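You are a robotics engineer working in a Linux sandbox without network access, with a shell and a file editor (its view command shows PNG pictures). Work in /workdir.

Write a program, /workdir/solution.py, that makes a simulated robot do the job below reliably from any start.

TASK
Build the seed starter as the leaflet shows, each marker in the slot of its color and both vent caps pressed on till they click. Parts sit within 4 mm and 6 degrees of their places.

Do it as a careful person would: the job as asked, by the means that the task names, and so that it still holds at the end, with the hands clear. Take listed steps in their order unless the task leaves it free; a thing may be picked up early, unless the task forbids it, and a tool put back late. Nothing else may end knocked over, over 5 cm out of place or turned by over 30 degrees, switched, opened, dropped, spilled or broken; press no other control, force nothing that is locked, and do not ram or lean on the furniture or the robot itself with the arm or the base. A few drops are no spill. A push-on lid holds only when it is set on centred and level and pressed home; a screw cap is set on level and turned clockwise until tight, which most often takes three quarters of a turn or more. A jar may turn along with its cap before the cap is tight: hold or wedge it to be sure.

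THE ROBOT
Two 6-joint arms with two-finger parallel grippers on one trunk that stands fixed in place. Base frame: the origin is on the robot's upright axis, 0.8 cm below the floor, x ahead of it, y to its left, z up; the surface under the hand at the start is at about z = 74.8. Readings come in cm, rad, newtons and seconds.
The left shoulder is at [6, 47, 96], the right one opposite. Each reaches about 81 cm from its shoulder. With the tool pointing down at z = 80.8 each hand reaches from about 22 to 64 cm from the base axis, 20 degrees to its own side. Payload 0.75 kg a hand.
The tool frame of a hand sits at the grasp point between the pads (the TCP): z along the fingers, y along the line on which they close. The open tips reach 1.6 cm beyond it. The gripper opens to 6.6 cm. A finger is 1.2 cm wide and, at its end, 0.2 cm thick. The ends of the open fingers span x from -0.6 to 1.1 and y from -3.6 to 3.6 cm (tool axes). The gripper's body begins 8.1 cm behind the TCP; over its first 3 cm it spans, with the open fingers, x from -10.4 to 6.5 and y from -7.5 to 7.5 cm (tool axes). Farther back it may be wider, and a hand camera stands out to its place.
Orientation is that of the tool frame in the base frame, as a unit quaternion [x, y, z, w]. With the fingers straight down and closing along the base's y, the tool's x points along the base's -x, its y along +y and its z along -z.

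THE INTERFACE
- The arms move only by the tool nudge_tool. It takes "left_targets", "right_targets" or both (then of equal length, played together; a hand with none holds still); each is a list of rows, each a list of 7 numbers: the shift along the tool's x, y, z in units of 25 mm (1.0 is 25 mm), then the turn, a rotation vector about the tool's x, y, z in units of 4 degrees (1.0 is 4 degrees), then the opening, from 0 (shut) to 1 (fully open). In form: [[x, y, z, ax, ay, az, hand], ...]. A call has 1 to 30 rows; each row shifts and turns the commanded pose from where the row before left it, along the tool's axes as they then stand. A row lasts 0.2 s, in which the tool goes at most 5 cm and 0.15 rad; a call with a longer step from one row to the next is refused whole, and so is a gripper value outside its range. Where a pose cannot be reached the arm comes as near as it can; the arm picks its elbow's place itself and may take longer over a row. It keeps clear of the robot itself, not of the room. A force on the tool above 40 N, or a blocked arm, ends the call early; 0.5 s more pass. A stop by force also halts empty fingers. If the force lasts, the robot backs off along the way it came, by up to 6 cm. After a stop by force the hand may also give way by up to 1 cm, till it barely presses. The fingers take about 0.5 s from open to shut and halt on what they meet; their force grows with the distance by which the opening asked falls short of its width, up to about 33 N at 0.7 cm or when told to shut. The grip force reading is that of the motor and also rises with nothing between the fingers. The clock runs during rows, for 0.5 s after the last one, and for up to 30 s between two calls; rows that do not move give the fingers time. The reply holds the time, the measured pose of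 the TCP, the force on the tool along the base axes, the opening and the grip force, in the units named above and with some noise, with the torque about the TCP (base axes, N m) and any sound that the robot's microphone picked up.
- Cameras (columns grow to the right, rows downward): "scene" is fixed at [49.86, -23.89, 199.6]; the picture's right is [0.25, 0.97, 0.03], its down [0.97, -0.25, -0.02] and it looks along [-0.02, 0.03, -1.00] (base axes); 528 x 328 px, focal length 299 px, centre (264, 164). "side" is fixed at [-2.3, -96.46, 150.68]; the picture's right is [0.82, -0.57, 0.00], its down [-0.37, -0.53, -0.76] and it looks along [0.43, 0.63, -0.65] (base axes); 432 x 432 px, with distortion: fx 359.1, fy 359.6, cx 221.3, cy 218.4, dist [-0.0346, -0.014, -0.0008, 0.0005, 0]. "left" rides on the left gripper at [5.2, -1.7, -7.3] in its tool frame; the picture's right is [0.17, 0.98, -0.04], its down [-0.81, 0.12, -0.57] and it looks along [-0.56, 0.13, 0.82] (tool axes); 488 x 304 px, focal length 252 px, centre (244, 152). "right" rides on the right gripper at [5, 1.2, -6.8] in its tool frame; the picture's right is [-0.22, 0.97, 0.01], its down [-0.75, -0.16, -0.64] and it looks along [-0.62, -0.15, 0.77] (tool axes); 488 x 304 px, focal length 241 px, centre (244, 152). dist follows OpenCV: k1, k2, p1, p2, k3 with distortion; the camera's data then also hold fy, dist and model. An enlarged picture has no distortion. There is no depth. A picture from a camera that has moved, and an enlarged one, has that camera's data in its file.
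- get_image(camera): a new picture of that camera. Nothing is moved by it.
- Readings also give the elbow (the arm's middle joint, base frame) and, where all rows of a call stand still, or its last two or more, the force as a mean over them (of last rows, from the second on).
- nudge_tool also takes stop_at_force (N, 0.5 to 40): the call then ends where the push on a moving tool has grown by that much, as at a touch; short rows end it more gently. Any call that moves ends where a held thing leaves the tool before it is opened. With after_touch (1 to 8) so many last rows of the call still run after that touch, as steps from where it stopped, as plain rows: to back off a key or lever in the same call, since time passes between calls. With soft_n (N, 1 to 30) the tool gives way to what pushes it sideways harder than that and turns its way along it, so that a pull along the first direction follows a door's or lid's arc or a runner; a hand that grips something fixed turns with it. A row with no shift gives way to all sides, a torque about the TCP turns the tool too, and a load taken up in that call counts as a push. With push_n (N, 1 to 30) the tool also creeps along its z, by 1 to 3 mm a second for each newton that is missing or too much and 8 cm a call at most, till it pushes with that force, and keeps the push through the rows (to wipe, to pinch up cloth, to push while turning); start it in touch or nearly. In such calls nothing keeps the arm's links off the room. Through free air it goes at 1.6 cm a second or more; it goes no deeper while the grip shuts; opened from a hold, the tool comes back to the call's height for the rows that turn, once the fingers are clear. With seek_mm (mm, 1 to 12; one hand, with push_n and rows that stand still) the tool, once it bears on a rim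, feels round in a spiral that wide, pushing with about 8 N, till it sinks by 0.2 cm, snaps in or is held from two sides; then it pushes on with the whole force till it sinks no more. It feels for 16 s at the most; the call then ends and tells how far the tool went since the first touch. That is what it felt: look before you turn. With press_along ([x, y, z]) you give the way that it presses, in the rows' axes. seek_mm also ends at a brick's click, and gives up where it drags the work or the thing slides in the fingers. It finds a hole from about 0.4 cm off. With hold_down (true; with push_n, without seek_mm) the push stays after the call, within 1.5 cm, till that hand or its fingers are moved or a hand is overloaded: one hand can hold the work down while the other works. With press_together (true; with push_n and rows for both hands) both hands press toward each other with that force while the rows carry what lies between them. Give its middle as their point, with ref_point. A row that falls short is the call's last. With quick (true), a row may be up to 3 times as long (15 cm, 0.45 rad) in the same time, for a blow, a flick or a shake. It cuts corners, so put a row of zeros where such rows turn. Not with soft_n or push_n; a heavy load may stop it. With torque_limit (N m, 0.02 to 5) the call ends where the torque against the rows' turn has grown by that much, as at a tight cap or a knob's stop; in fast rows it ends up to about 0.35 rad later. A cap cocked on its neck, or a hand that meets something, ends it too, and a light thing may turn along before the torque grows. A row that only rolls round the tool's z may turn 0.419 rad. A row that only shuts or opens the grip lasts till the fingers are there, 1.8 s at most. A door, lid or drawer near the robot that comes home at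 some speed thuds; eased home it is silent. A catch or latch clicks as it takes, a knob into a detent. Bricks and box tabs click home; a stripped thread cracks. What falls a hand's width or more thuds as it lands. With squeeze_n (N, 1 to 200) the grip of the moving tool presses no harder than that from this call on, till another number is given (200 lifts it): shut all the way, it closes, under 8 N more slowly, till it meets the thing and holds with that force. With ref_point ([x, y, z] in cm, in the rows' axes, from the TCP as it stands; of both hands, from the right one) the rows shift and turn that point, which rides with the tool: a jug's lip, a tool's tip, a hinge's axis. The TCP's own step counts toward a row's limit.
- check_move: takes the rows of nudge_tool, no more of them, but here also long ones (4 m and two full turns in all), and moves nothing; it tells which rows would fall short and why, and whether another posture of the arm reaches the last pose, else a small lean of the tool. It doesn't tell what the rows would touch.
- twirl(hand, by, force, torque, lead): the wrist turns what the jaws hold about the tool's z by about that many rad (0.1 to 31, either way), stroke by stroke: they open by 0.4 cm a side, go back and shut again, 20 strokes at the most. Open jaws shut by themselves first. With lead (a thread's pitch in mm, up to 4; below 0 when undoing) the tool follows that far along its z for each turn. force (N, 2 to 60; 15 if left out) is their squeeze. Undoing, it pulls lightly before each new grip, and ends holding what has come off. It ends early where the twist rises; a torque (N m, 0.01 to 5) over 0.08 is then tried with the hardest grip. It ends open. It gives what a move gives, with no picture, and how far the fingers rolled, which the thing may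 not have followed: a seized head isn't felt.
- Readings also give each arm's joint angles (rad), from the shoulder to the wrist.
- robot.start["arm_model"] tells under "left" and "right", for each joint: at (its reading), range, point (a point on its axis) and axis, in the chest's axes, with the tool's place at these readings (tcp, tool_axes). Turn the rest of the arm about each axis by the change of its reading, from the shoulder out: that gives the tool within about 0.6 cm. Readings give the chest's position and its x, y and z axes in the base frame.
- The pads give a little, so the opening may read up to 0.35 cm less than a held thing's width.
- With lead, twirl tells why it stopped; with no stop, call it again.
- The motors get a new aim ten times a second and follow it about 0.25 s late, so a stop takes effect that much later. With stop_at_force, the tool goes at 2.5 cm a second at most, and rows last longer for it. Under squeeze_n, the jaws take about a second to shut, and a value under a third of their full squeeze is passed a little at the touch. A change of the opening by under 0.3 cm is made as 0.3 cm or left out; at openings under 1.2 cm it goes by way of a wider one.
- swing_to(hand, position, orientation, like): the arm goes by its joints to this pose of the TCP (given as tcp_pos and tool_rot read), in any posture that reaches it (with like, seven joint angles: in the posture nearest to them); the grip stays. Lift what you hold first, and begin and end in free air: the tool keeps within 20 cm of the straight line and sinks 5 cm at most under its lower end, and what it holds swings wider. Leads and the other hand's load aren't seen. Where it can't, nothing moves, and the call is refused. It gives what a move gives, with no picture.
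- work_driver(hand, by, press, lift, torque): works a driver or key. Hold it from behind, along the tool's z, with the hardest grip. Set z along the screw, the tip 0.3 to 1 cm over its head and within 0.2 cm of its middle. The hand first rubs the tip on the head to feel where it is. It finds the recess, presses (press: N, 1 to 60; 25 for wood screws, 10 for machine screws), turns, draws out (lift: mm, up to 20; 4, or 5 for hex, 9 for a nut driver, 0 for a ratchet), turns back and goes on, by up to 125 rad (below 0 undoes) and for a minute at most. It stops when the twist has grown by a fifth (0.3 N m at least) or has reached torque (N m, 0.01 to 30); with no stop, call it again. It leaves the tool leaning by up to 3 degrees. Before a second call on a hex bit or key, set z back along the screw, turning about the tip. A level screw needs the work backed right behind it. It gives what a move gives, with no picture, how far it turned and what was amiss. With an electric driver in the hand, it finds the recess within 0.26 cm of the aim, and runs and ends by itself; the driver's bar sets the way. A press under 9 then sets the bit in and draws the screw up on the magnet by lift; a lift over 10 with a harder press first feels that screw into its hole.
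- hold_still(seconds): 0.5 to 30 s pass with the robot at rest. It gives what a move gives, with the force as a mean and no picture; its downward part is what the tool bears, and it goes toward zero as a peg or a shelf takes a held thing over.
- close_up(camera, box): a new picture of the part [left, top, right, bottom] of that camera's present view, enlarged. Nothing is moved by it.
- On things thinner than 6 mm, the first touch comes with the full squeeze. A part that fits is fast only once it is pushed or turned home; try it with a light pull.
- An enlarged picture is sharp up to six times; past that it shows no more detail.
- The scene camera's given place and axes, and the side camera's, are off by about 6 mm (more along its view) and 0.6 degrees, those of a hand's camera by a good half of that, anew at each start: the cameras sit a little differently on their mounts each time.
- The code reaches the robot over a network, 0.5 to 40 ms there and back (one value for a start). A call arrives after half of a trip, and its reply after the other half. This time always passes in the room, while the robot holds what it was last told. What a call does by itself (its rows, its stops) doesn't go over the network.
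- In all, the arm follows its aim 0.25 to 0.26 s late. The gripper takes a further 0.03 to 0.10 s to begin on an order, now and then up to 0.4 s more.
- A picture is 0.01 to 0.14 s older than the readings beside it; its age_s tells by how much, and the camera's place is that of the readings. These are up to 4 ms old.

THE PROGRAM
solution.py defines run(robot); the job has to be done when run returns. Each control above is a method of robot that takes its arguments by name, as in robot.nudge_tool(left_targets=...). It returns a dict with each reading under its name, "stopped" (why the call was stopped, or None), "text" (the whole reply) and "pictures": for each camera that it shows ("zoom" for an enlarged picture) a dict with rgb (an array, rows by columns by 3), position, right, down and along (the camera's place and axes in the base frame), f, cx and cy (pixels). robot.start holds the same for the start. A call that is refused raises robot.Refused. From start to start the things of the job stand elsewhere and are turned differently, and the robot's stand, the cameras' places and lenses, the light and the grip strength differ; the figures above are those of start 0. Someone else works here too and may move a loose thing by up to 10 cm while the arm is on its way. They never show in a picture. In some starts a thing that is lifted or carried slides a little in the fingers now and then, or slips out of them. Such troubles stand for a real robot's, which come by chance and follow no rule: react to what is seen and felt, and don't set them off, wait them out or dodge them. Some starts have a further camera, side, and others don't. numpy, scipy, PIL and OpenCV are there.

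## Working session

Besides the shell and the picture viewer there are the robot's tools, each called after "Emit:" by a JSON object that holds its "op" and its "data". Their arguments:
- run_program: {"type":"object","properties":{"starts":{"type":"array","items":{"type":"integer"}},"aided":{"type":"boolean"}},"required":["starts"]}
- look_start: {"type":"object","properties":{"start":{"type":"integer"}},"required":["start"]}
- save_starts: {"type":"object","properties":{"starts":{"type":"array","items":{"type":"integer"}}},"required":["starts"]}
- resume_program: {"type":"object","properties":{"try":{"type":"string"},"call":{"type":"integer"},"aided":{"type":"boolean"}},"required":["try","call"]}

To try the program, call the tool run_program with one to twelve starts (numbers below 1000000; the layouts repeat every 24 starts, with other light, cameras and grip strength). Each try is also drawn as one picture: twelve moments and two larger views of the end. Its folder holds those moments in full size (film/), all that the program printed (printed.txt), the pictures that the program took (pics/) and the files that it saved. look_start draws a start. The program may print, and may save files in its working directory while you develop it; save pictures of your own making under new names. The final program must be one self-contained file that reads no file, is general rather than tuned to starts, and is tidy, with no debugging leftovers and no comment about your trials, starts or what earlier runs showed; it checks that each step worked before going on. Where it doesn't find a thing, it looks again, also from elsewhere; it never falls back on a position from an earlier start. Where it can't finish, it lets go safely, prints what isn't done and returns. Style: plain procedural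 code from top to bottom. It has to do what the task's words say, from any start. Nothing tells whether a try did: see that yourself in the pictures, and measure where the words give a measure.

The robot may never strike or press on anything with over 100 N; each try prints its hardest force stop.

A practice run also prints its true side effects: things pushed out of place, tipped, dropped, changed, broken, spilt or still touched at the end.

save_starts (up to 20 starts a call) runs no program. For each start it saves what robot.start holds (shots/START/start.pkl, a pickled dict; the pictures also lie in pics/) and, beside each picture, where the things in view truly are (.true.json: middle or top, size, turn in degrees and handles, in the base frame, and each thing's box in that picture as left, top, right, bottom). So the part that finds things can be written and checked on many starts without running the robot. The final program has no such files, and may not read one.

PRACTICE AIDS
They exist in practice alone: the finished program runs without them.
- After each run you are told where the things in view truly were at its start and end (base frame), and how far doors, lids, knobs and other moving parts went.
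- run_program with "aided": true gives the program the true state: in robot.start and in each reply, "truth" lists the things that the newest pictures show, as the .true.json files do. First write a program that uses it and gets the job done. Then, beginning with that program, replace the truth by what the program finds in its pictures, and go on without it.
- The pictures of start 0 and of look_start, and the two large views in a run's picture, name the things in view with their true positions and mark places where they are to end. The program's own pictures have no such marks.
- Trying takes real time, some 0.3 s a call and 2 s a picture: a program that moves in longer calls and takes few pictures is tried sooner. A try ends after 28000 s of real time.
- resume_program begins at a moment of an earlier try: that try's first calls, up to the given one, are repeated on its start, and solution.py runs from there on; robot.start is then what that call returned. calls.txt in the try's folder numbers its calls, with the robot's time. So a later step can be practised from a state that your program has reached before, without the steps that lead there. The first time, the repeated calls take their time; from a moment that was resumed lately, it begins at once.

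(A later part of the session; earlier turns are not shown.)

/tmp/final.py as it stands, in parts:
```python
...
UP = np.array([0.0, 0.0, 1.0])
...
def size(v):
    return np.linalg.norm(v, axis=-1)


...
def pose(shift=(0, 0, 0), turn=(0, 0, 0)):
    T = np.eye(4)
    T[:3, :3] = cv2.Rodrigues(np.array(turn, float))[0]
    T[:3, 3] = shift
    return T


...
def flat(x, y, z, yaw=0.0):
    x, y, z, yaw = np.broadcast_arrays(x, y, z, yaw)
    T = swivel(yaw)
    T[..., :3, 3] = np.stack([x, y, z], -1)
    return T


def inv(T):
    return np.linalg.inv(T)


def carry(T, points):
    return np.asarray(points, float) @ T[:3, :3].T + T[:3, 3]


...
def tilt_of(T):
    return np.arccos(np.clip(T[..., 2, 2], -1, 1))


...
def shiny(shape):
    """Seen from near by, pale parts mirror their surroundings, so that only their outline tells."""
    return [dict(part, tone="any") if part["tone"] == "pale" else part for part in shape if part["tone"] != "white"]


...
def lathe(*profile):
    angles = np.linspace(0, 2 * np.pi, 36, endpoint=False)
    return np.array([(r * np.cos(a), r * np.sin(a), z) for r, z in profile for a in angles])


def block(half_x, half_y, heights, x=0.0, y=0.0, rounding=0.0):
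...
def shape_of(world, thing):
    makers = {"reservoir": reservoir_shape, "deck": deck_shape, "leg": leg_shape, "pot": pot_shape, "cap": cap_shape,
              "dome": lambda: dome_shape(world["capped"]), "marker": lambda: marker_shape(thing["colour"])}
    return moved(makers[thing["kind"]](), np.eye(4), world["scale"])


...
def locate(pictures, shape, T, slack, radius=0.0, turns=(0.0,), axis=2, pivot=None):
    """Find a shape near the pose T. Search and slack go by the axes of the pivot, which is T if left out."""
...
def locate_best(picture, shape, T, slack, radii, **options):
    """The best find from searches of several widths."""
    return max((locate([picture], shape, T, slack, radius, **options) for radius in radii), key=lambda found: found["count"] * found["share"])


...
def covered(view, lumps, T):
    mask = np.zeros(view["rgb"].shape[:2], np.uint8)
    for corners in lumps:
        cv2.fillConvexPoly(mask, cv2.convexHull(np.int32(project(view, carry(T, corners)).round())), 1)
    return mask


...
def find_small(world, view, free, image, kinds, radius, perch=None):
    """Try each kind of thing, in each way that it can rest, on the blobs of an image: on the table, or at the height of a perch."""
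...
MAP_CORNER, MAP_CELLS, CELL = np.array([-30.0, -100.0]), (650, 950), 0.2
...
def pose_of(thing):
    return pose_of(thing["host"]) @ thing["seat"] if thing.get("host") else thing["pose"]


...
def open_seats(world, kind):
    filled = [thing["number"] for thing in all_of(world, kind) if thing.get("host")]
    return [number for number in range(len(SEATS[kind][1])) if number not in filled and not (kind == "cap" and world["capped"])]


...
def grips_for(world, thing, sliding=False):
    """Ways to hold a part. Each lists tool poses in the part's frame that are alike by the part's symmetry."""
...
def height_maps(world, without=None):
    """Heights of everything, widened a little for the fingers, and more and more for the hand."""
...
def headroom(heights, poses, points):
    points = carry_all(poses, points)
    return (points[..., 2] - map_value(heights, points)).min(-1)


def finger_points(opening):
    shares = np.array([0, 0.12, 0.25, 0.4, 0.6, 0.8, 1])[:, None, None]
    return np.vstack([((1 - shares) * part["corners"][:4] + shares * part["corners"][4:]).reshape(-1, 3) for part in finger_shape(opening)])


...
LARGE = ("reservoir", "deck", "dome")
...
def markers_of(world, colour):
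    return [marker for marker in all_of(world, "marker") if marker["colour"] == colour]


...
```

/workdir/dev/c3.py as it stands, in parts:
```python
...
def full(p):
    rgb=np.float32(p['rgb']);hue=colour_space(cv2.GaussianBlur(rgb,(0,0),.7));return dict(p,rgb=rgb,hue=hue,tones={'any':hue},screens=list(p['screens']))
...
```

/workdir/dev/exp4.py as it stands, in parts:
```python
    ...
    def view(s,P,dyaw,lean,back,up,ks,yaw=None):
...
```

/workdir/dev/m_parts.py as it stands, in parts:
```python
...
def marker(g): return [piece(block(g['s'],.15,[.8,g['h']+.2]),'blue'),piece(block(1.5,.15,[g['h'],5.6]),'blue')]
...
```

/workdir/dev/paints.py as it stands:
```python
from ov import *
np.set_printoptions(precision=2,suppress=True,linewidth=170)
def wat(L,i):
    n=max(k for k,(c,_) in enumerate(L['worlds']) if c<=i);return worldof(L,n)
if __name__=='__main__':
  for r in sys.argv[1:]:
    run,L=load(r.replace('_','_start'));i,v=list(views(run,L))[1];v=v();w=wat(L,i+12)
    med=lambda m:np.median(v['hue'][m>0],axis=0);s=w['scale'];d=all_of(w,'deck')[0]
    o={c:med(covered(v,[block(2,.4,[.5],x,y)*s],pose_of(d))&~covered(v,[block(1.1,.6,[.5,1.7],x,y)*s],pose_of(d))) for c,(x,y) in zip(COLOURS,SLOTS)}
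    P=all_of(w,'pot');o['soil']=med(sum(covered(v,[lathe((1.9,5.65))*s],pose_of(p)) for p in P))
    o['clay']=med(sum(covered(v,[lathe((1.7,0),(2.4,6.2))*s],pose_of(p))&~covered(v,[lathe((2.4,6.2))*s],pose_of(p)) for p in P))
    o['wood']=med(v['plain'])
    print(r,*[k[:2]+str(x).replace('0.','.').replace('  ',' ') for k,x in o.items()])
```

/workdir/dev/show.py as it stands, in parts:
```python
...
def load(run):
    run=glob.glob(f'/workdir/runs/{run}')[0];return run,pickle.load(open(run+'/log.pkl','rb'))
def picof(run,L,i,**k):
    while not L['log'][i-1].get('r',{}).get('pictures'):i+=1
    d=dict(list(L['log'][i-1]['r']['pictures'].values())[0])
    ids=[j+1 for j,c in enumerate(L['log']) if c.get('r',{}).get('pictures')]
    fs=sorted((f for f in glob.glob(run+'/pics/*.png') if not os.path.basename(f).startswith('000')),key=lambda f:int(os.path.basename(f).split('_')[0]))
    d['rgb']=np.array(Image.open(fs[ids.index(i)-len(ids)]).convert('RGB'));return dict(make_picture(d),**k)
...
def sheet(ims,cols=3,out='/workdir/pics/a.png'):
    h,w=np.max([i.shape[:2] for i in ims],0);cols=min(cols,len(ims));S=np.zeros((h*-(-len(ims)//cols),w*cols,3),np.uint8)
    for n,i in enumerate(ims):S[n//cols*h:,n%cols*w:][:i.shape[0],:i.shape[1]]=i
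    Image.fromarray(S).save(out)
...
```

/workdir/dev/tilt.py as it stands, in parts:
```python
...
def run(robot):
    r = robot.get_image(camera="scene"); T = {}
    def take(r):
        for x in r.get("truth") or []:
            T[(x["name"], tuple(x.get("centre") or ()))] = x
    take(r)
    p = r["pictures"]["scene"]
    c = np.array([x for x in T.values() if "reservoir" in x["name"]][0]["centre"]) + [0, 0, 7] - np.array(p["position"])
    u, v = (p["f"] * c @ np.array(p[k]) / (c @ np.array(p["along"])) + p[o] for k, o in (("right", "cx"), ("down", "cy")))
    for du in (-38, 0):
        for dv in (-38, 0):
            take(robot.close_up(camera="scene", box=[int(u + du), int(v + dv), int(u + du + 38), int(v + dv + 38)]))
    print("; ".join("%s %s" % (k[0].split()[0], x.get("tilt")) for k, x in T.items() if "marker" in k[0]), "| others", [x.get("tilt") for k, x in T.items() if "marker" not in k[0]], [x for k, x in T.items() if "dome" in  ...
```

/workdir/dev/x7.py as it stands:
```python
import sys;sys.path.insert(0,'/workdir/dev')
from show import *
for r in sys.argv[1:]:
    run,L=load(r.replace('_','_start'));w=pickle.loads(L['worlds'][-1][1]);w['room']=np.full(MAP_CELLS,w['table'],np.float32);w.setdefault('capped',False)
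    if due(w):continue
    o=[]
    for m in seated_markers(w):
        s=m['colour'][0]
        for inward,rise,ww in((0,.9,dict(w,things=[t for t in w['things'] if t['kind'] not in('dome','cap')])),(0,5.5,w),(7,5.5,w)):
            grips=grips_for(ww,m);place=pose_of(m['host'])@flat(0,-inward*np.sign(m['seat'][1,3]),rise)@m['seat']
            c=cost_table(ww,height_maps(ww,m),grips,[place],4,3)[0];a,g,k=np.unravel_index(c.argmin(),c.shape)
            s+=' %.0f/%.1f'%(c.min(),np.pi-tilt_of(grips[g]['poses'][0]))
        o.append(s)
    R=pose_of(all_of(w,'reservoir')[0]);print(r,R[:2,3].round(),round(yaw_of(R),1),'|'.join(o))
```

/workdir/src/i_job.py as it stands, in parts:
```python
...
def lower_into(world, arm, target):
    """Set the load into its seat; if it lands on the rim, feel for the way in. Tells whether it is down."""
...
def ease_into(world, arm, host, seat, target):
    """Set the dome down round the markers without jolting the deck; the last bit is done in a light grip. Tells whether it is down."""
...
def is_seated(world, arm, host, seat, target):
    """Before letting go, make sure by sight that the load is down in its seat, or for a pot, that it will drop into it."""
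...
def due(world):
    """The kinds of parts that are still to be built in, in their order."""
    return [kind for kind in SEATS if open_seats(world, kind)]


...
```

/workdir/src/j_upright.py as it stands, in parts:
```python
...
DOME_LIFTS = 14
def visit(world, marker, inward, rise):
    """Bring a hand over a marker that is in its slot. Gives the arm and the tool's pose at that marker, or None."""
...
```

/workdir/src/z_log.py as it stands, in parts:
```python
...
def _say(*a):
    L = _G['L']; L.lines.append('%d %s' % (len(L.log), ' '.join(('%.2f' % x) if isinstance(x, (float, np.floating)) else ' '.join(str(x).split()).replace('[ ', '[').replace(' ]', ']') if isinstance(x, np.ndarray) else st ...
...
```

Emit:
{"op": "run_program", "data": {"starts": [140,141,142,143,144,145]}}

```text
start 140: the program ran to its end; ended at 2708 s after 2474 calls; force stops 0; side effects: none; picture: runs/097_start140/film.png
truly, at the start (base frame, cm): water reservoir middle [51.8, -2.1, 76.5], turned -160.0 degrees; deck leg middle [32.4, -5.5, 77.6], turned 33.0 degrees; deck leg middle [52.7, -15.1, 77.6], turned 7.0 degrees; deck leg middle [31.0, -31.1, 77.6], turned -20.0 degrees; deck leg middle [30.8, -27.1, 77.6], turned -68.0 degrees; pot deck middle [52.4, 25.8, 76.3], turned -92.0 degrees; sown pot middle [31.1, 19.1, 78.1], turned -46.0 degrees; tomato marker middle [40.8, -30.2, 78.6], turned -73.0 degrees; sown pot middle [36.4, 29.9, 78.1], turned -38.0 degrees; squash marker middle [37.2, -18.2, 78.6], turned -73.0 degrees; sown pot middle [28.0, 37.9, 78.1], turned 43.0 degrees; basil marker middle [41.8, -34.3, 78.6], turned -73.0 degrees; sown pot middle [38.1, 19.8, 78.1], turned -57.0 degrees; carrot marker middle [38.4, -22.2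, 78.6], turned -73.0 degrees; sown pot middle [36.0, 38.2, 78.1], turned -88.0 degrees; radish marker middle [43.0, -38.3, 78.6], turned -73.0 degrees
truly, at the end (base frame, cm): water reservoir middle [47.2, -2.8, 76.5], turned -136.0 degrees; deck leg middle [52.6, 7.1, 78.0], turned 89.0 degrees; deck leg middle [37.0, -7.7, 78.0], turned 34.0 degrees; deck leg middle [42.0, -12.9, 78.0], turned -82.0 degrees; deck leg middle [57.5, 2.0, 78.0], turned 35.0 degrees; pot deck middle [47.3, -2.8, 80.6], turned -136.0 degrees; sown pot middle [49.6, 4.4, 78.5], turned -55.0 degrees; tomato marker middle [57.2, -3.2, 82.6], turned 44.0 degrees; sown pot middle [49.8, -5.6, 78.5], turned -19.0 degrees; squash marker middle [52.2, -7.9, 82.6], turned -134.0 degrees; sown pot middle [54.8, -0.7, 78.5], turned 133.0 degrees; basil marker middle [47.5, -12.7, 82.6], turned -135.0 degrees; sown pot middle [40.0, -4.8, 78.5], turned -58.0 degrees; carrot marker middle [47.1, 7.0, 82.6], turned 44.0 degrees; sown pot middle [45.0, -10.0, 78.5], turned -40.0 degrees; radish marker middle [42.3, 2.3, 82.6], turned 44.0 degrees
The seed starter is built.

start 141: the program ran to its end; ended at 1678 s after 1351 calls; force stops 0; side effects: none; picture: runs/097_start141/film.png
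truly, at the start (base frame, cm): water reservoir middle [44.8, -1.4, 75.7], turned -85.0 degrees; deck leg middle [57.1, -4.4, 76.8], turned -62.0 degrees; deck leg middle [34.1, -12.4, 76.8], turned -37.0 degrees; deck leg middle [32.2, -19.3, 76.8], turned 94.0 degrees; deck leg middle [44.4, -29.9, 76.8], turned 140.0 degrees; pot deck middle [52.9, 36.4, 75.6], turned 45.0 degrees; sown pot middle [28.3, 12.5, 77.3], turned 79.0 degrees; tomato marker middle [35.1, -35.5, 77.7], turned -74.0 degrees; sown pot middle [25.5, 33.8, 77.3], turned 89.0 degrees; squash marker middle [31.7, -24.1, 77.7], turned -74.0 degrees; sown pot middle [22.3, 42.8, 77.3], turned 61.0 degrees; basil marker middle [37.0, -43.2, 77.7], turned -74.0 degrees; sown pot middle [28.5, 20.7, 77.3], turned -94.0 degrees; carrot marker middle [32.8, -27.9, 77.7], turned -74.0 degrees; sown pot middle [37.0, 21.6, 77.3], turned 111.0 degrees; radish marker middle [35.9, -39.4, 77.7], turned -74.0 degrees
truly, at the end (base frame, cm): water reservoir middle [42.0, -2.5, 75.7], turned -97.0 degrees; deck leg middle [46.7, 7.2, 77.2], turned -52.0 degrees; deck leg middle [44.1, -13.1, 77.2], turned -17.0 degrees; deck leg middle [39.9, 8.0, 77.2], turned 92.0 degrees; deck leg middle [37.4, -12.2, 77.2], turned 164.0 degrees; pot deck middle [42.0, -2.4, 79.7], turned -97.0 degrees; sown pot middle [44.8, -9.1, 77.6], turned 20.0 degrees; tomato marker middle [49.6, 3.1, 81.6], turned 82.0 degrees; sown pot middle [39.4, 4.4, 77.6], turned 66.0 degrees; squash marker middle [48.8, -3.3, 81.6], turned -96.0 degrees; sown pot middle [45.4, -2.8, 77.6], turned -107.0 degrees; basil marker middle [48.0, -9.6, 81.6], turned 80.0 degrees; sown pot middle [38.6, -2.0, 77.6], turned -70.0 degrees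; carrot marker middle [36.1, 4.7, 81.6], turned -96.0 degrees; sown pot middle [46.3, 3.6, 77.6], turned 104.0 degrees; radish marker middle [35.3, -1.6, 81.6], turned -93.0 degrees
The seed starter is built.

start 142: the program ran to its end; ended at 1642 s after 1337 calls; force stops 0; side effects: none; picture: runs/097_start142/film.png
truly, at the start (base frame, cm): water reservoir middle [46.6, -7.1, 76.4], turned 179.0 degrees; deck leg middle [34.3, 7.9, 77.5], turned -126.0 degrees; deck leg middle [43.0, -43.7, 77.5], turned 71.0 degrees; deck leg middle [32.0, -22.1, 77.5], turned 167.0 degrees; deck leg middle [46.8, -28.6, 77.5], turned -133.0 degrees; pot deck middle [55.3, 25.3, 76.2], turned -91.0 degrees; sown pot middle [45.2, 8.2, 77.9], turned -80.0 degrees; tomato marker middle [38.4, -32.6, 78.4], turned -94.0 degrees; sown pot middle [32.9, 23.0, 77.9], turned 136.0 degrees; squash marker middle [39.2, -20.2, 78.4], turned -94.0 degrees; sown pot middle [30.9, 30.6, 77.9], turned 75.0 degrees; basil marker middle [37.5, -40.9, 78.4], turned -94.0 degrees; sown pot middle [47.4, 47.2, 77.9], turned -43.0 degrees; carrot marker middle [38.9, -24.4, 78.4], turned -94.0 degrees; sown pot middle [41.4, 25.9, 77.9], turned -91.0 degrees; radish marker middle [37.8, -36.8, 78.4], turned -94.0 degrees
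truly, at the end (base frame, cm): water reservoir middle [40.4, -5.8, 76.4], turned -175.0 degrees; deck leg middle [50.7, -1.3, 77.8], turned -139.0 degrees; deck leg middle [30.1, -10.2, 77.8], turned 104.0 degrees; deck leg middle [29.5, -3.1, 77.8], turned 140.0 degrees; deck leg middle [51.3, -8.3, 77.8], turned -130.0 degrees; pot deck middle [40.3, -5.7, 80.5], turned -175.0 degrees; sown pot middle [47.2, -8.7, 78.3], turned -94.0 degrees; tomato marker middle [47.6, -12.1, 82.5], turned -175.0 degrees; sown pot middle [33.2, -2.6, 78.3], turned 140.0 degrees; squash marker middle [40.9, -12.8, 82.5], turned -174.0 degrees; sown pot middle [40.7, -9.2, 78.3], turned -57.0 degrees; basil marker middle [34.2, -13.3, 82.5], turned -175.0 degrees; sown pot middle [33.8, -9.7, 78.3], turned -148.0 degrees; carrot marker middle [46.4, 2.1, 82.5], turned -177.0 degrees; sown pot middle [46.6, -1.5, 78.3], turned -74.0 degrees; radish marker middle [39.7, 1.4, 82.5], turned -175.0 degrees
The seed starter is built.

start 143: the program ran to its end; ended at 2103 s after 1886 calls; force stops 0; side effects: none; picture: runs/097_start143/film.png
truly, at the start (base frame, cm): water reservoir middle [47.9, -6.3, 75.7], turned -73.0 degrees; deck leg middle [31.0, -11.3, 76.7], turned 14.0 degrees; deck leg middle [64.5, -20.8, 76.7], turned 66.0 degrees; deck leg middle [60.5, -23.8, 76.7], turned 4.0 degrees; deck leg middle [36.3, -21.8, 76.7], turned -172.0 degrees; pot deck middle [65.6, 28.2, 75.5], turned -86.0 degrees; sown pot middle [46.9, 18.0, 77.2], turned 72.0 degrees; tomato marker middle [35.4, -37.4, 77.6], turned -108.0 degrees; sown pot middle [47.2, 27.9, 77.2], turned 21.0 degrees; squash marker middle [39.1, -26.1, 77.6], turned -108.0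 degrees; sown pot middle [30.1, 23.5, 77.2], turned 88.0 degrees; basil marker middle [32.7, -44.8, 77.6], turned -108.0 degrees; sown pot middle [32.1, 15.4, 77.2], turned 174.0 degrees; carrot marker middle [37.8, -29.9, 77.6], turned -108.0 degrees; sown pot middle [32.8, -0.7, 77.2], turned 68.0 degrees; radish marker middle [33.9, -41.1, 77.6], turned -108.0 degrees
truly, at the end (base frame, cm): water reservoir middle [44.7, -4.1, 75.6], turned -106.0 degrees; deck leg middle [45.1, -14.8, 77.1], turned 100.0 degrees; deck leg middle [44.4, 6.6, 77.1], turned 120.0 degrees; deck leg middle [50.9, 4.7, 77.1], turned 22.0 degrees; deck leg middle [38.6, -12.9, 77.1], turned -115.0 degrees; pot deck middle [44.8, -4.0, 79.6], turned -107.0 degrees; sown pot middle [49.9, 1.2, 77.5], turned 68.0 degrees; tomato marker middle [53.1, 0.2, 81.5], turned -107.0 degrees; sown pot middle [39.8, -9.3, 77.5], turned -44.0 degrees; squash marker middle [51.3, -6.0, 81.5], turned -110.0 degrees; sown pot middle [43.3, 3.1, 77.5], turned 86.0 degrees; basil marker middle [49.4, -12.1, 81.5], turned -110.0 degrees; sown pot middle [46.2, -11.2, 77.5], turned 126.0 degrees; carrot marker middle [40.1, 4.0, 81.5], turned -107.0 degrees; sown pot middle [48.1, -5.0, 77.5], turned 82.0 degrees; radish marker middle [38.3, -2.1, 81.5], turned -108.0 degrees
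The seed starter is built.

start 144: the program ran to its end; ended at 1462 s after 1007 calls; force stops 0; side effects: none; picture: runs/097_start144/film.png
truly, at the start (base frame, cm): water reservoir middle [50.7, -18.1, 76.4], turned 83.0 degrees; deck leg middle [49.6, -38.1, 77.5], turned 176.0 degrees; deck leg middle [30.3, -63.7, 77.5], turned -38.0 degrees; deck leg middle [20.7, -38.3, 77.5], turned -16.0 degrees; deck leg middle [32.1, -26.0, 77.5], turned -179.0 degrees; pot deck middle [66.4, 16.3, 76.2], turned -112.0 degrees; sown pot middle [30.2, -6.6, 78.0], turned 16.0 degrees; tomato marker middle [27.5, -47.6, 78.5], turned -90.0 degrees; sown pot middle [51.8, 29.6, 78.0], turned 41.0 degrees; squash marker middle [27.4, -34.6, 78.5], turned -90.0 degrees; sown pot middle [38.5, 0.7, 78.0], turned 3.0 degrees; basil marker middle [27.2, -56.2, 78.5], turned -90.0 degrees; sown pot middle [29.8, -17.4, 78.0], turned -32.0 degrees; carrot marker middle [27.5, -39.0, 78.5], turned -90.0 degrees; sown pot middle [43.5, 18.4, 78.0], turned 70.0 degrees; radish marker middle [27.2, -51.9, 78.5], turned -90.0 degrees
truly, at the end (base frame, cm): water reservoir middle [37.0, -6.6, 76.4], turned 71.0 degrees; deck leg middle [44.1, 2.7, 77.9], turned -101.0 degrees; deck leg middle [29.8, -15.8, 77.9], turned 62.0 degrees; deck leg middle [37.1, 5.1, 77.9], turned -101.0 degrees; deck leg middle [36.8, -18.3, 77.9], turned -169.0 degrees; pot deck middle [37.0, -6.6, 80.7], turned -109.0 degrees; sown pot middle [38.3, -14.5, 78.4], turned 8.0 degrees; tomato marker middle [46.5, -2.4, 82.7], turned -109.0 degrees; sown pot middle [42.6, -1.2, 78.4], turned 9.0 degrees; squash marker middle [44.2, -9.1, 82.7], turned -109.0 degrees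; sown pot middle [31.2, -12.0, 78.4], turned -10.0 degrees; basil marker middle [41.9, -15.7, 82.7], turned 71.0 degrees; sown pot middle [40.4, -7.9, 78.4], turned -96.0 degrees; carrot marker middle [32.5, 2.4, 82.7], turned -109.0 degrees; sown pot middle [33.6, -5.4, 78.4], turned 65.0 degrees; radish marker middle [30.2, -4.3, 82.7], turned 71.0 degrees
Not done: the lime marker leans

start 145: the program ran to its end; ended at 1716 s after 1337 calls; force stops 0; side effects: none; picture: runs/097_start145/film.png
truly, at the start (base frame, cm): water reservoir middle [55.4, -1.9, 75.2], turned 21.0 degrees; deck leg middle [45.5, -17.0, 76.2], turned -149.0 degrees; deck leg middle [38.4, -14.7, 76.2], turned -141.0 degrees; deck leg middle [39.1, -39.7, 76.2], turned -147.0 degrees; deck leg middle [38.0, -32.1, 76.2], turned -177.0 degrees; pot deck middle [64.5, 32.3, 75.0], turned -69.0 degrees; sown pot middle [33.6, 25.9, 76.7], turned 4.0 degrees; tomato marker middle [44.8, -36.7, 77.2], turned -69.0 degrees; sown pot middle [47.1, 26.7, 76.7], turned -57.0 degrees; squash marker middle [40.5, -25.6, 77.2], turned -69.0 degrees; sown pot middle [29.0, 38.0, 76.7], turned -142.0 degrees; basil marker middle [47.4, -44.2, 77.2], turned -69.0 degrees; sown pot middle [48.4, 17.0, 76.7], turned 171.0 degrees; carrot marker middle [41.9, -29.3, 77.2], turned -69.0 degrees; sown pot middle [36.5, 14.7, 76.7], turned -12.0 degrees; radish marker middle [46.0, -40.5, 77.2], turned -69.0 degrees
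truly, at the end (base frame, cm): water reservoir middle [43.4, -3.8, 75.2], turned 21.0 degrees; deck leg middle [35.0, -10.6, 76.6], turned -137.0 degrees; deck leg middle [32.6, -4.3, 76.6], turned -132.0 degrees; deck leg middle [54.2, -3.4, 76.6], turned -61.0 degrees; deck leg middle [51.7, 3.0, 76.6], turned -96.0 degrees; pot deck middle [43.5, -3.8, 79.1], turned -159.0 degrees; sown pot middle [36.1, -2.9, 77.1], turned -6.0 degrees; tomato marker middle [51.9, -7.9, 81.0], turned 21.0 degrees; sown pot middle [42.1, -0.6, 77.1], turned -78.0 degrees; squash marker middle [45.9, -10.2, 81.0], turned 18.0 degrees; sown pot middle [44.6, -7.1, 77.1], turned 120.0 degrees; basil marker middle [39.9, -12.5, 81.0], turned 21.0 degrees; sown pot middle [38.7, -9.4, 77.1], turned 159.0 degrees; carrot marker middle [46.9, 4.8, 81.0], turned 21.0 degrees; sown pot middle [50.6, -4.6, 77.1], turned -6.0 degrees; radish marker middle [41.0, 2.5, 81.0], turned 19.0 degrees
The seed starter is built.
```

```bash
cd /workdir; cat > cy <<'E'
#!/bin/bash
python3 dev/cyc.py $(ls runs | grep ^$1_ | sed 's/start//') | sed -E 's/( [0-9]+)+ UP/ U/g; s/( [0-9]+)+ drop@0/ in/; s/ w[0-9.]+//; s/^ [0-9]+ / /' | grep -v ' cap' | tr -d '\n' | sed -E 's/([0-9]+s)/\1\n/g'
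E
chmod +x cy; ./cy 097; ./s 097 | grep '^144';  ./s 097 | grep -o '\[[^]]*\]' | tr '\n' ' '; grep -E 'STRAIGHT|lean |reach' runs/097_start144/trace.txt | grep -v PICK | cut -c1-160 | tail -22; python3 dev/x7.py 097_144
```

```text
097_140: pushes 3 dome> dome down dome> pushes 11 dome U U in lS dome> pushes 7 dome in lS dome> pushes 10 dome PICK! dome U U U U U U U U U U in lS dome> pushes 8 dome PICK! dome in lU yu ru bu pU oS0 END 2474 3415s
097_141: PICK! PICK! PICK! pushes 7 dome down dome> pushes 11 dome U in lU bU yU pU rU oU END 1351 2045s
097_142: pushes 9 dome down dome> pushes 11 dome U U in lU yU rU bU67 pU oU END 1337 1982s
097_143: pushes 5 dome felt down dome> pushes 11 dome U U U in lU bU yS dome> pushes 8 dome in lU65 bU yU67 pS dome> pushes 3 dome U U U in lU71 bU yU56 pU rU oU END 1886 2597s
097_144: set_down! dome down dome> dome U U in lS END 1007 1786s
097_145: dome down dome> pushes 16 dome in lU yU68 rU bu73 pU oU END 1337 2086s
144: | | | | potL> potR>[SLIP@105][set_down!@106] | potR> capL> potR> resR> | legR.f legR. legR.f legR.f | decL. | potL.s potL. potL. potL. potR. potR. | redR.. bluR. pinR. limR. oraRs. yelRs. | domR.. | capL..ppp(snap)p capR..p(snap)p domR>[SLIP@876] |20 domR. 1786s Not done: the lime marker leans
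[PICK!@1805] [PICK!@2336] [PICK!@579] [reach@596] [reach@598] [reach@600] [reach@603] [reach@605] [reach@607] [PICK!@613] [reach@630] [reach@632] [reach@634] [reach@637] [reach@639] [reach@641] [PICK!@647] [SLIP@105] [set_down!@106] [SLIP@876] 945    lean step [14 -1 7 1 0 60]
947    lean step [15 -2 7 1 0 60]
949    lean step [17 -2 7 1 -1 58]
951    lean step [24 -2 0 2 -6 48]
951    lean step UP]
962    lean step [-6 5 3 1 10 128]
964    lean step [-4 4 3 0 11 124]
966    lean step [5 4 0 0 5 94]
968    lean step [11 3 0 0 3 92]
968    lean step UP]
981    lean step [9 5 4 9 0 124]
983    lean step [-1 7 4 8 3 106]
985    lean step [-6 -6 1 6 4 95]
987    lean step [-9 -6 1 5 4 85]
989    lean step [-15 -3 2 6 9 64]
991    lean step [-6 -6 1 5 6 57]
993    lean step [-8 -5 1 6 6 50]
995    lean step [-5 -6 1 7 7 28]
997    lean step [-7 -3 1 8 8 23]
998    lean dropped 0
1002 STRAIGHT lime r
1005    lean veil lime 88 67 48 54 53
097_144 [38. -6.] 1.2 l 0/0.1 0/0.1 0/0.1|b 0/0.2 0/0.2 0/0.1|y 0/0.1 0/0.1 0/0.1|p 0/0.2 0/0.2 0/0.2|r 1/0.2 0/0.4 0/0.2|o 0/0.2 0/0.2 0/0.2
```

```bash
cd /workdir && grep -E 'STRAIGHT|lean  |SURVEY|veil' runs/097_start144/trace.txt | cut -c1-80 | tail -32 | tr '\n' '|'; echo; grep -E 'STRAIGHT|lean  |SURVEY|veil|FAILED|PICK' runs/097_start140/trace.txt | cut -c1-80 | tail -26 | tr '\n' '|'; echo; awk '$1>=570 && $1<=665' runs/097_start141/trace.txt | cut -c1-175 | grep -v 'row 1' | head -24
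```

```text
290 SURVEY 22|327 SURVEY 22|479 SURVEY 22|671 SURVEY 22|671 STRAIGHT lime r|674    lean  5.50|688    lean  -0.60|689 STRAIGHT blue r|692    lean  -5.20|706    lean  0.50|707 STRAIGHT yellow r|710    lean  0.20|710 STRAIGHT pink r|713    lean  5.20|728    lean  -1.20|729 STRAIGHT red r|732    lean  6.10|744    lean  -1.50|745 STRAIGHT orange r|748    lean  0.30|791 SURVEY 22|866 STRAIGHT lime r|869    lean veil lime 87 68 53 55 57|889 SURVEY 20 dome(37,-7) dome z5.0 t0.00|889 STRAIGHT lime l|889 STRAIGHT blue l|889 STRAIGHT yellow l|889 STRAIGHT pink l|889 STRAIGHT red l|889 STRAIGHT orange l|1002 STRAIGHT lime r|1005    lean veil lime 88 67 48 54 53|
2350    lean  -0.10|2350 STRAIGHT yellow r|2353    lean  -0.20|2353 STRAIGHT red r|2356    lean  -0.20|2356 STRAIGHT blue r|2359    lean  -1.30|2359 STRAIGHT pink r|2362    lean  0.40|2362 STRAIGHT orange l|2366    lean  -0.70|2368 PICK dome left [50. 27.] lean 0.50 w 4.30 to 0|2447 STRAIGHT lime r|2451    lean veil lime 49 80 87 68 59|2451 STRAIGHT yellow r|2454    lean veil yellow 82 92 74 17 0|2454 STRAIGHT red r|2457 STRAIGHT red r|2460    lean veil red 0 0 0 0 0 29 81 86 93 70|2460 STRAIGHT blue r|2463    lean veil blue 57 78 74 78 20|2463 STRAIGHT pink r|2466    lean veil pink 46 62 85 65 45|2466 STRAIGHT orange r|2469 STRAIGHT orange r|2472    lean veil orange 0 0 0 0 0 0 0 0 0 0|
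574     fit#495 confirm 0.81 21 [0.1 -0.08 -0.11] [0.3 0.4 0.]
574     fit#496 confirm 0.81 21 [-0.03 -0.17 0.04] [2.8 0.9 -0.3]
574     fit#497 confirm 0.81 21 [0.06 0.01 -0.15] [-2.9 0.9 -0.4]
574     fit#498 spot_host 0.68 277 [-0.04 0.01 0.01] [0.4 -0.1 -0.2]
574    confirm 0.81 [0.28 -0.19 -0.27] 0.01
574  place ok
574 PICK blue right [34. -31.] lean 0.13 w 0.28 to 5
576     fit#499 spot 0.46 13 [-0.64 1.28 0.08] [3.9 -0.2 0.2]
579     fit#500 spot 0.41 11 [0.02 -0.61 0.06] [-5.5 1.1 -0.3]
579  PICK FAILED width 2.07
591     fit#501 recheck 0.92 221 [0. -0. -0.] [0. -0. -0.]
591     fit#502 recheck 0.67 320 [0.01 0.04 -0.] [-0. -0. 0.2]
591     fit#503 recheck 0.63 17 [0. 0. -0.] [0. 0. -0.]
591     fit#504 recheck 0.70 19 [-0.03 0.01 0.] [0. -0. -0.]
591 SURVEY 22 blue(33,-35 lying) blue z1.1 t1.73
593 EXAMINE blue 1.00 47 [30.84 -33.14 74.62] 1.73
593 PICK blue right [33. -34.] lean 1.38 w 2.84 to None
595     fit#530 spot 1.00 54 [0.24 0. 0.1] [4.2 -1.8 -4.9]
596   TEXT right hand out of reach, approached as far as the arm can: row 4 (row 4: the arm would meet the robot's body; short by 0.3 cm and 0.017 rad)
598   TEXT right hand out of reach, approached as far as the arm can: row 3 (row 3: the arm would meet the robot's body; short by 0.4 cm and 0.017 rad)
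602     fit#531 spot 1.00 61 [0.05 -0.01 -0.] [-0.3 0.1 -0.5]
613  PICK FAILED width 1.18
625     fit#532 recheck 0.90 216 [-0. -0. -0.] [0. -0. 0.]
625     fit#533 recheck 0.67 317 [0. 0. -0.] [-0. -0. -0.]
```

```bash
cd /workdir && python3 dev/show.py 097_141 499 097_140 p2468 p2471; grep -h -A1 -E 'PICK (blue|pink|red|lime|yellow|orange)' runs/09[367]_*/trace.txt runs/071_*/trace.txt | grep -v '^--' | paste - - | awk '{for(i=1;i<=NF;i++) if($i=="spot") print $(i+1),$(i+2),$3}' | sort -n | head -12 | tr '\n' '|'
```

```text
0.46 13 blue|0.70 21 yellow|0.71 25 red|0.76 22 orange|0.76 28 orange|0.77 20 orange|0.77 23 orange|0.77 24 red|0.79 22 orange|0.79 22 red|0.79 26 yellow|0.79 27 yellow|
```

View /workdir/pics/a.png

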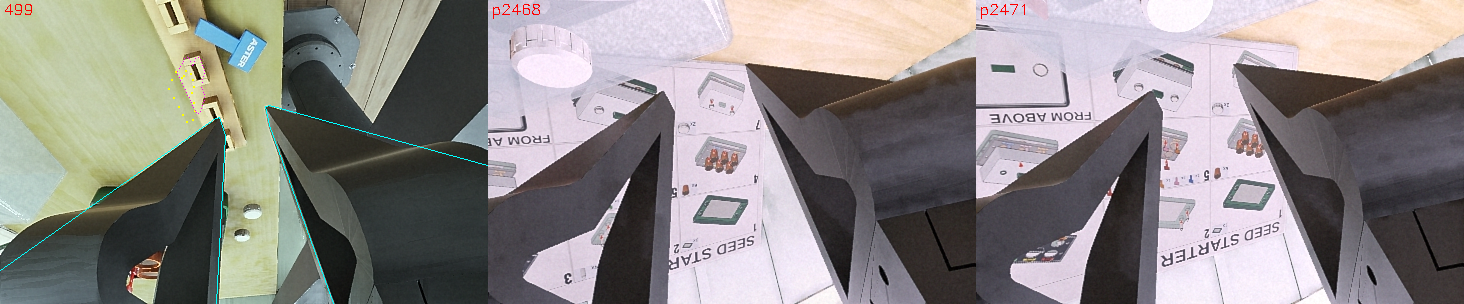

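```bash
cd /workdir && ./ed <<'E'
ed('j', ('def visit(', '    place = pose_of(marker["host"])'), '''def visit(world, marker, inward, rise, back=0.0):
    """Bring a hand over a marker that is in its slot; a leaning hand may stay back to keep it in view. Gives the arm and its grip, or None."""
    grips, aside = grips_for(world, marker), -inward * np.sign(marker["seat"][1, 3])
    for grip in grips:
        grip["poses"][:, :2, 3] -= back * grip["poses"][:, :2, 2]
''', 'visit(world, marker, inward, 5.5)', 'visit(world, marker, inward, 5.5, 7)',
'    marker["out of reach"] = not plan\n    if not plan:\n        return False\n    arm = plan["arm"]\n', '    if not plan:\n        return False\n    arm, marker["in reach"] = plan["arm"], True\n',
'if not slumped or slumped["out of reach"] or attempt == DOME_LIFTS:', 'if not (slumped and slumped.get("in reach")) or attempt == DOME_LIFTS:')
E
grep -B4 'PICK FAILED' runs/097_start140/trace.txt | cut -c1-100; grep -E 'PICK (blue|pink|red|lime|yellow|orange)' runs/097_start141/trace.txt | cut -c1-50 | head -6; python3 dev/show.py 097_141 $(grep -E 'PICK (pink|red|lime|yellow|orange)' runs/097_start141/trace.txt | head -5 | tail -3 | awk '{print "p"$1+1}')
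```

```text
1801     fit#2680 spot_host 0.76 243 [0.1 -0.04 -0.18] [0.3 0.1 0.5]
1801 PICK dome left [45. 22.] lean 0.50 w 4.30 to 0
1803     fit#2681 spot 0.49 119 [-0.07 0.03 -0.04] [-0.1 -0.1 -0.1]
1805     fit#2682 spot 0.43 74 [0.01 0.07 0.02] [0.1 0. 0.2]
1805  PICK FAILED width 6.11
--
2332     fit#3597 spot_host 0.78 243 [0.06 0.05 -0.21] [0.4 0. 0.6]
2332 PICK dome left [50. 27.] lean 0.50 w 4.30 to 0
2334     fit#3598 spot 0.53 131 [-0.06 -0.1 -0.08] [-0. 0.3 0.1]
2336     fit#3599 spot 0.42 73 [-0.04 -0.03 0.04] [-0. 0. 0.1]
2336  PICK FAILED width 6.11
423 PICK red right [35. -35.] lean 0.50 w 0.28 to 
463 PICK yellow right [32. -24.] lean 0.25 w 0.28 
489 PICK lime right [37. -43.] lean 0.13 w 0.28 to
519 PICK orange right [33. -27.] lean 0.25 w 0.28 
548 PICK pink right [36. -39.] lean 0.13 w 0.28 to
574 PICK blue right [34. -31.] lean 0.13 w 0.28 to
```

View /workdir/pics/a.png

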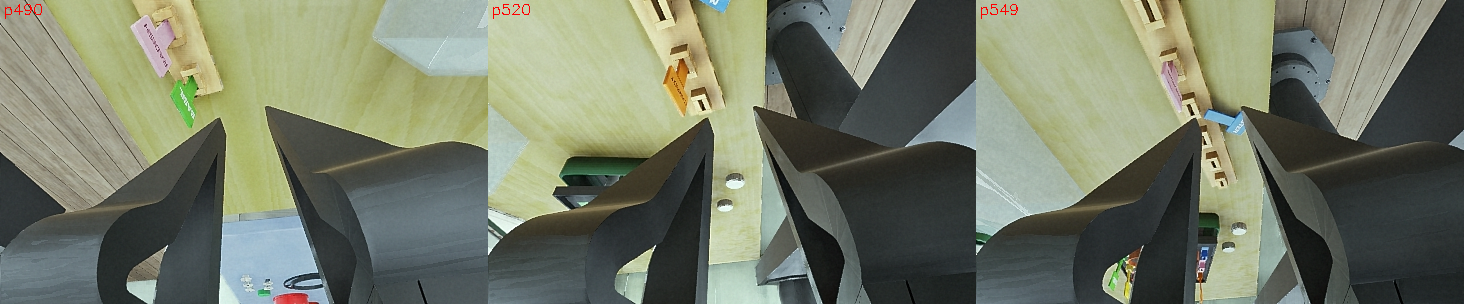

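```bash
cd /workdir && awk '$1>=423 && $1<=440' runs/097_start141/trace.txt | grep -v recheck | cut -c1-100 | head -12; python3 - <<'E'
import sys;sys.path.insert(0,'dev')
from show import *
run,L=load('097_start141')
I=[i for i,c in enumerate(L['log'],1) if 423<i<466 and c['name']=='get_image'];print(I)
sheet([cv2.putText(picof(run,L,i)['rgb'].astype(np.uint8)[:200,80:400].copy(),str(i),(3,14),0,.5,(255,0,0),1) for i in I[:3]+I[-1:]],4)
E
```

```text
423 SURVEY 22
423 PICK red right [35. -35.] lean 0.50 w 0.28 to 0
425     fit#245 spot 0.93 25 [0.06 0.14 -0.03] [3.6 0.2 -0.]
428     fit#246 spot 0.73 24 [-0. 0.07 -0.01] [0.6 -0.1 0.3]
430  picked width 0.18
432     fit#247 load 0.71 22 [-0.18 -0. -0.] [0.2 1.9 -0.3]
436     fit#263 load 0.94 89 [0. 0.01 0.05] [0.3 -1.3 -0.5]
436     fit#279 spot_host 0.75 178 [-0.02 0.08 -0.31] [0. 0.1 0.5]
436     fit#280 seat_from_hand 0.89 79 [0.01 -0.01 0.02] [0. 0. -0.1]
[425, 428, 432, 435, 445, 447, 457, 463, 465]
```

View /workdir/pics/a.png

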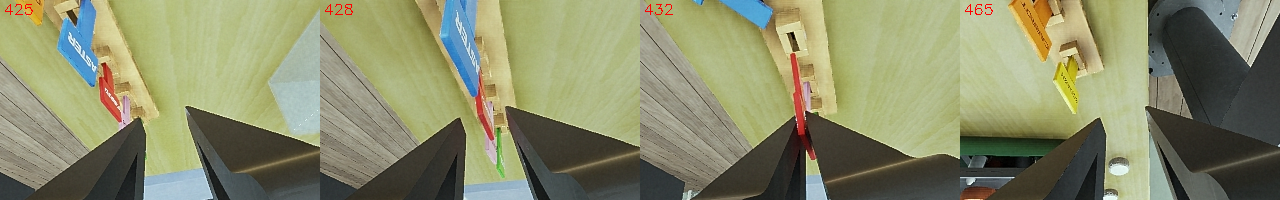

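```bash
cd /workdir && grep -n -A7 'def finger_shape' src/b_shapes.py; grep -n '"marker"' src/b_shapes.py; python3 - <<'E'
import sys;sys.path.insert(0,'dev')
from paints import *
run,L=load('097_start141');w=wat(L,423);w['room']=np.full(MAP_CELLS,w['table'],np.float32)
m=markers_of(w,'red')[0];maps=height_maps(w,m);G=grips_for(w,m)
for g in G[6:17]:
    P=m['pose']@g['poses'];print('%.2f'%(np.pi-tilt_of(g['poses'][0])),[headroom(maps[k],P,finger_points(o))[0].round(1).item() for o in(2.1,.3) for k in range(3)])
E
grep -h -E 'PICK (blue|pink|red|lime|yellow|orange)' runs/09[367]_*/trace.txt runs/071_*/trace.txt runs/0{48,49,52}_*/trace.txt | grep -o 'lean [0-9.]* w 0' | sort | uniq -c | tr '\n' ' '
```

```text
56:def finger_shape(width, length=5.6):
57-    tip = np.array([(x, width / 2 + y, 1.6) for x in (-0.2, 0.82) for y in (0.045, 0.22)])
58-    taper = np.array([(x, y, -1) for x in (-0.4, 0.17) for y in (0.119, 0.53)])
59-    return [piece(np.vstack([tip, tip + length * taper]) * [1, side, 1], "dark") for side in (1, -1)]
60-
61-
62-def socket_shape():
63-    return [piece(lathe((1.15, 1.74)), "bright"), piece(lathe((0.76, 1.65)), "dark", 2)]
121:              "dome": lambda: dome_shape(world["capped"]), "marker": lambda: marker_shape(thing["colour"])}
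134:    "marker": [np.vstack([block(0.6, 0.15, [0]), block(1.5, 0.15, [3.4, 5.6])])],
141:    "marker": [pose((0, 2.8, 0.15), (np.pi / 2, 0, 0))],
0.00 [3.6, 2.2, 2.2, 2.2, 2.2, -0.2]
0.13 [3.6, 2.2, 2.2, 2.2, 2.2, 0.5]
0.25 [3.5, 2.1, 1.4, 2.1, 2.1, 0.3]
0.38 [3.5, 2.1, 1.1, 2.1, 1.1, 0.2]
0.50 [3.5, 2.1, -0.0, 2.1, 0.9, -0.7]
0.62 [3.5, 2.1, -0.2, 2.1, 0.6, -0.8]
0.75 [3.5, 2.1, -0.4, 2.1, 0.3, -1.0]
0.88 [3.5, 2.1, -0.6, 2.1, -0.1, -1.1]
0.94 [3.5, 2.1, -0.8, 2.1, -0.3, -1.1]
1.00 [3.5, 2.1, -0.9, 2.1, -0.4, -1.2]
1.06 [3.5, 2.1, -1.0, 2.1, -0.6, -1.0]
    151 lean 0.13 w 0      42 lean 0.25 w 0      19 lean 0.38 w 0      20 lean 0.50 w 0       5 lean 0.62 w 0       2 lean 0.75 w 0       1 lean 0.88 w 0 
```

```bash
cd /workdir && ./ed <<'E'
ed('i', 'else [(shiny(shape), 0.45)]:', 'else [(shiny(shape), 0.35 if kind in LARGE else 0.45)]:')
E
./fin /tmp/final.py; awk 'length>140' /tmp/final.py | wc -l; awk 'length>150{print FNR": "$0}' /tmp/final.py; python3 - <<'E'
import ast,re
s=open('/tmp/final.py').read();t=ast.parse(s)
names=[n.name for n in t.body if isinstance(n,ast.FunctionDef)]+[x.id for n in t.body if isinstance(n,ast.Assign) for g in n.targets for x in ast.walk(g) if isinstance(x,ast.Name)]
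print([n for n in names if len(re.findall(r'\b'+n+r'\b',s))<2],[n for n in set(names) if names.count(n)>1])
for f in t.body:
    if isinstance(f,ast.FunctionDef):
        st={x.id for x in ast.walk(f) if isinstance(x,ast.Name) and isinstance(x.ctx,ast.Store)}|{a.arg for a in f.args.args};ld={x.id for x in ast.walk(f) if isinstance(x,ast.Name) and isinstance(x.ctx,ast.Load)}
        if st-ld-{'_'}:print(f.name,st-ld)
E
```

```text
  2465  16182 127290 /tmp/final.py
38
603:         result = {"pose": T, "share": matched.mean(), "count": matched.sum(), "weight": weight, "contrast": np.sqrt(falls[matched]).sum() / max(len(falls), 20)}
623:             picture["tones"][tone, blur] = np.take_along_axis(slope, size(slope).argmax(-1)[..., None, None], 2)[:, :, 0] if tone == "any" else slope[:, :, 0]
840:     masks = {colour: area("deck", block(2.05, 0.45, [0.5], x, y)) & ~area("deck", block(0.8, 0.35, [1.68], x, y)) for colour, (x, y) in zip(COLOURS, SLOTS)}
886:     points = lathe(*np.linspace((1.7, 0), (2.35, 6.2), 6)) if potted else np.vstack([block(0.4, 0.15, np.arange(0.2, 5.6, 0.4)), block(1.3, 0.15, [3.6, 5.4])])
1484:             finds += find_small(world, view, (covered(view, [lump], np.eye(4)) > 0) & (free | (perch["kind"] == "dome")), image, kinds, radius, lump[:, 2].max())
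1750:             found = locate_best(picture, model, T, slack, (radius / 3, radius), turns=np.linspace(-0.04, 0.04, 5) * radius if kind in LARGE else (0.0,),
1775:         found = max((locate([picture], shape_of(world, thing), T @ inv(middle) @ thing["pose"], (0.25, 0.25, 0.3, 0.1, 0.1, 0.05), 0.5, pivot=pose(T[:3, 3]))
1809:         swung = [locate(pictures, shape, pinch @ swivel(turn, 1) @ pose(-PINCH) @ arm["hold"], slack, pivot=pinch) for turn in np.arange(-0.56, 0.6, 0.08)]
2223:         down = ease_into(world, arm, host, seat, target) if gently else lower_into(world, arm, target @ flat(x, y, 0)) and is_seated(world, arm, host, seat, target)
2370:     """Push a marker that leans to this side until it is seen just beyond upright. The last bit is done by spinning the hand, with the edge of the finger."""
2464:     faults = [f"the {slumped['colour']} marker leans"] if slumped else [f"{len(open_seats(world, kind))} x {kind} not built in" for kind in due(world)]
[] []
lower_into {'attempt'}
```

```bash
cd /workdir && ./ed <<'E'
ed('c', '"weight": weight, "contrast": np.sqrt', '"weight": weight,\n                  "contrast": np.sqrt',
'''            picture["tones"][tone, blur] = np.take_along_axis(slope, size(slope).argmax(-1)[..., None, None], 2)[:, :, 0] if tone == "any" else slope[:, :, 0]
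''','''            if tone == "any":
                slope = np.take_along_axis(slope, size(slope).argmax(-1)[..., None, None], 2)
            picture["tones"][tone, blur] = slope[:, :, 0]
''')
ed('d', 'block(0.8, 0.35, [1.68], x, y)) for colour', 'block(0.8, 0.35, [1.68], x, y))\n             for colour',
'    points = lathe(*np.linspace((1.7, 0), (2.35, 6.2), 6)) if potted else np.vstack([block(0.4, 0.15, np.arange(0.2, 5.6, 0.4)), block(1.3, 0.15, [3.6, 5.4])])',
'    points = (lathe(*np.linspace((1.7, 0), (2.35, 6.2), 6)) if potted\n              else np.vstack([block(0.4, 0.15, np.arange(0.2, 5.6, 0.4)), block(1.3, 0.15, [3.6, 5.4])]))')
ed('g', '''            finds += find_small(world, view, (covered(view, [lump], np.eye(4)) > 0) & (free | (perch["kind"] == "dome")), image,''',
'''            area = (covered(view, [lump], np.eye(4)) > 0) & (free | (perch["kind"] == "dome"))
            finds += find_small(world, view, area, image,''')
ed('i', ('            found = locate_best(picture, model, T, slack', '        if found["share"] > least'), '''            turns = np.linspace(-0.04, 0.04, 5) * radius if kind in LARGE else (0.0,)
            pivot = pose(carry(T, (kind in ("pot", "marker")) * 4 * UP))
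            found = locate_best(picture, model, T, slack, (radius / 3, radius), turns=turns, pivot=pivot)
''',
('        found = max((locate([picture], shape_of(world, thing), T @ inv(middle)', "        _say('EXAMINE'"), '''        shape, slack = shape_of(world, thing), (0.25, 0.25, 0.3, 0.1, 0.1, 0.05)
        found = max((locate([picture], shape, T @ inv(middle) @ thing["pose"], slack, 0.5, pivot=pose(T[:3, 3])) for T in starts), key=merit)
''',
'slack, pivot=pinch) for turn in np.arange(-0.56', 'slack, pivot=pinch)\n                 for turn in np.arange(-0.56',
('        down = ease_into(', '        if down or not holding'), '''        if gently:
            down = ease_into(world, arm, host, seat, target)
        else:
            down = lower_into(world, arm, target @ flat(x, y, 0)) and is_seated(world, arm, host, seat, target)
''',
'for attempt in range(0 if kind in ("pot", "marker") else 3)', 'for _ in range(0 if kind in ("pot", "marker") else 3)')
ed('j', 'just beyond upright. The last bit is done by spinning the hand, with the edge of the finger."""', 'just beyond upright; the last bit is done by spinning the hand."""',
'# A marker has play in its slot. Jolted, as by the click of a cap, it slumps by about 0.11 rad; set up gently, it stays far under that.',
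'# A marker has about 0.11 rad of play in its slot, which is more than it may lean, and a jolt like the click of a cap can make it slump.')
ed('y', ('    faults = [f"the', '    print("Not done'), '''    faults = [f"{len(open_seats(world, kind))} x {kind} not built in" for kind in due(world)]
    if slumped:
        faults.append(f"the {slumped['colour']} marker leans too far")
''')
E
./mk; mkdir -p bak/src16; cp src/*.py bak/src16/
```

```text
(no output)
```

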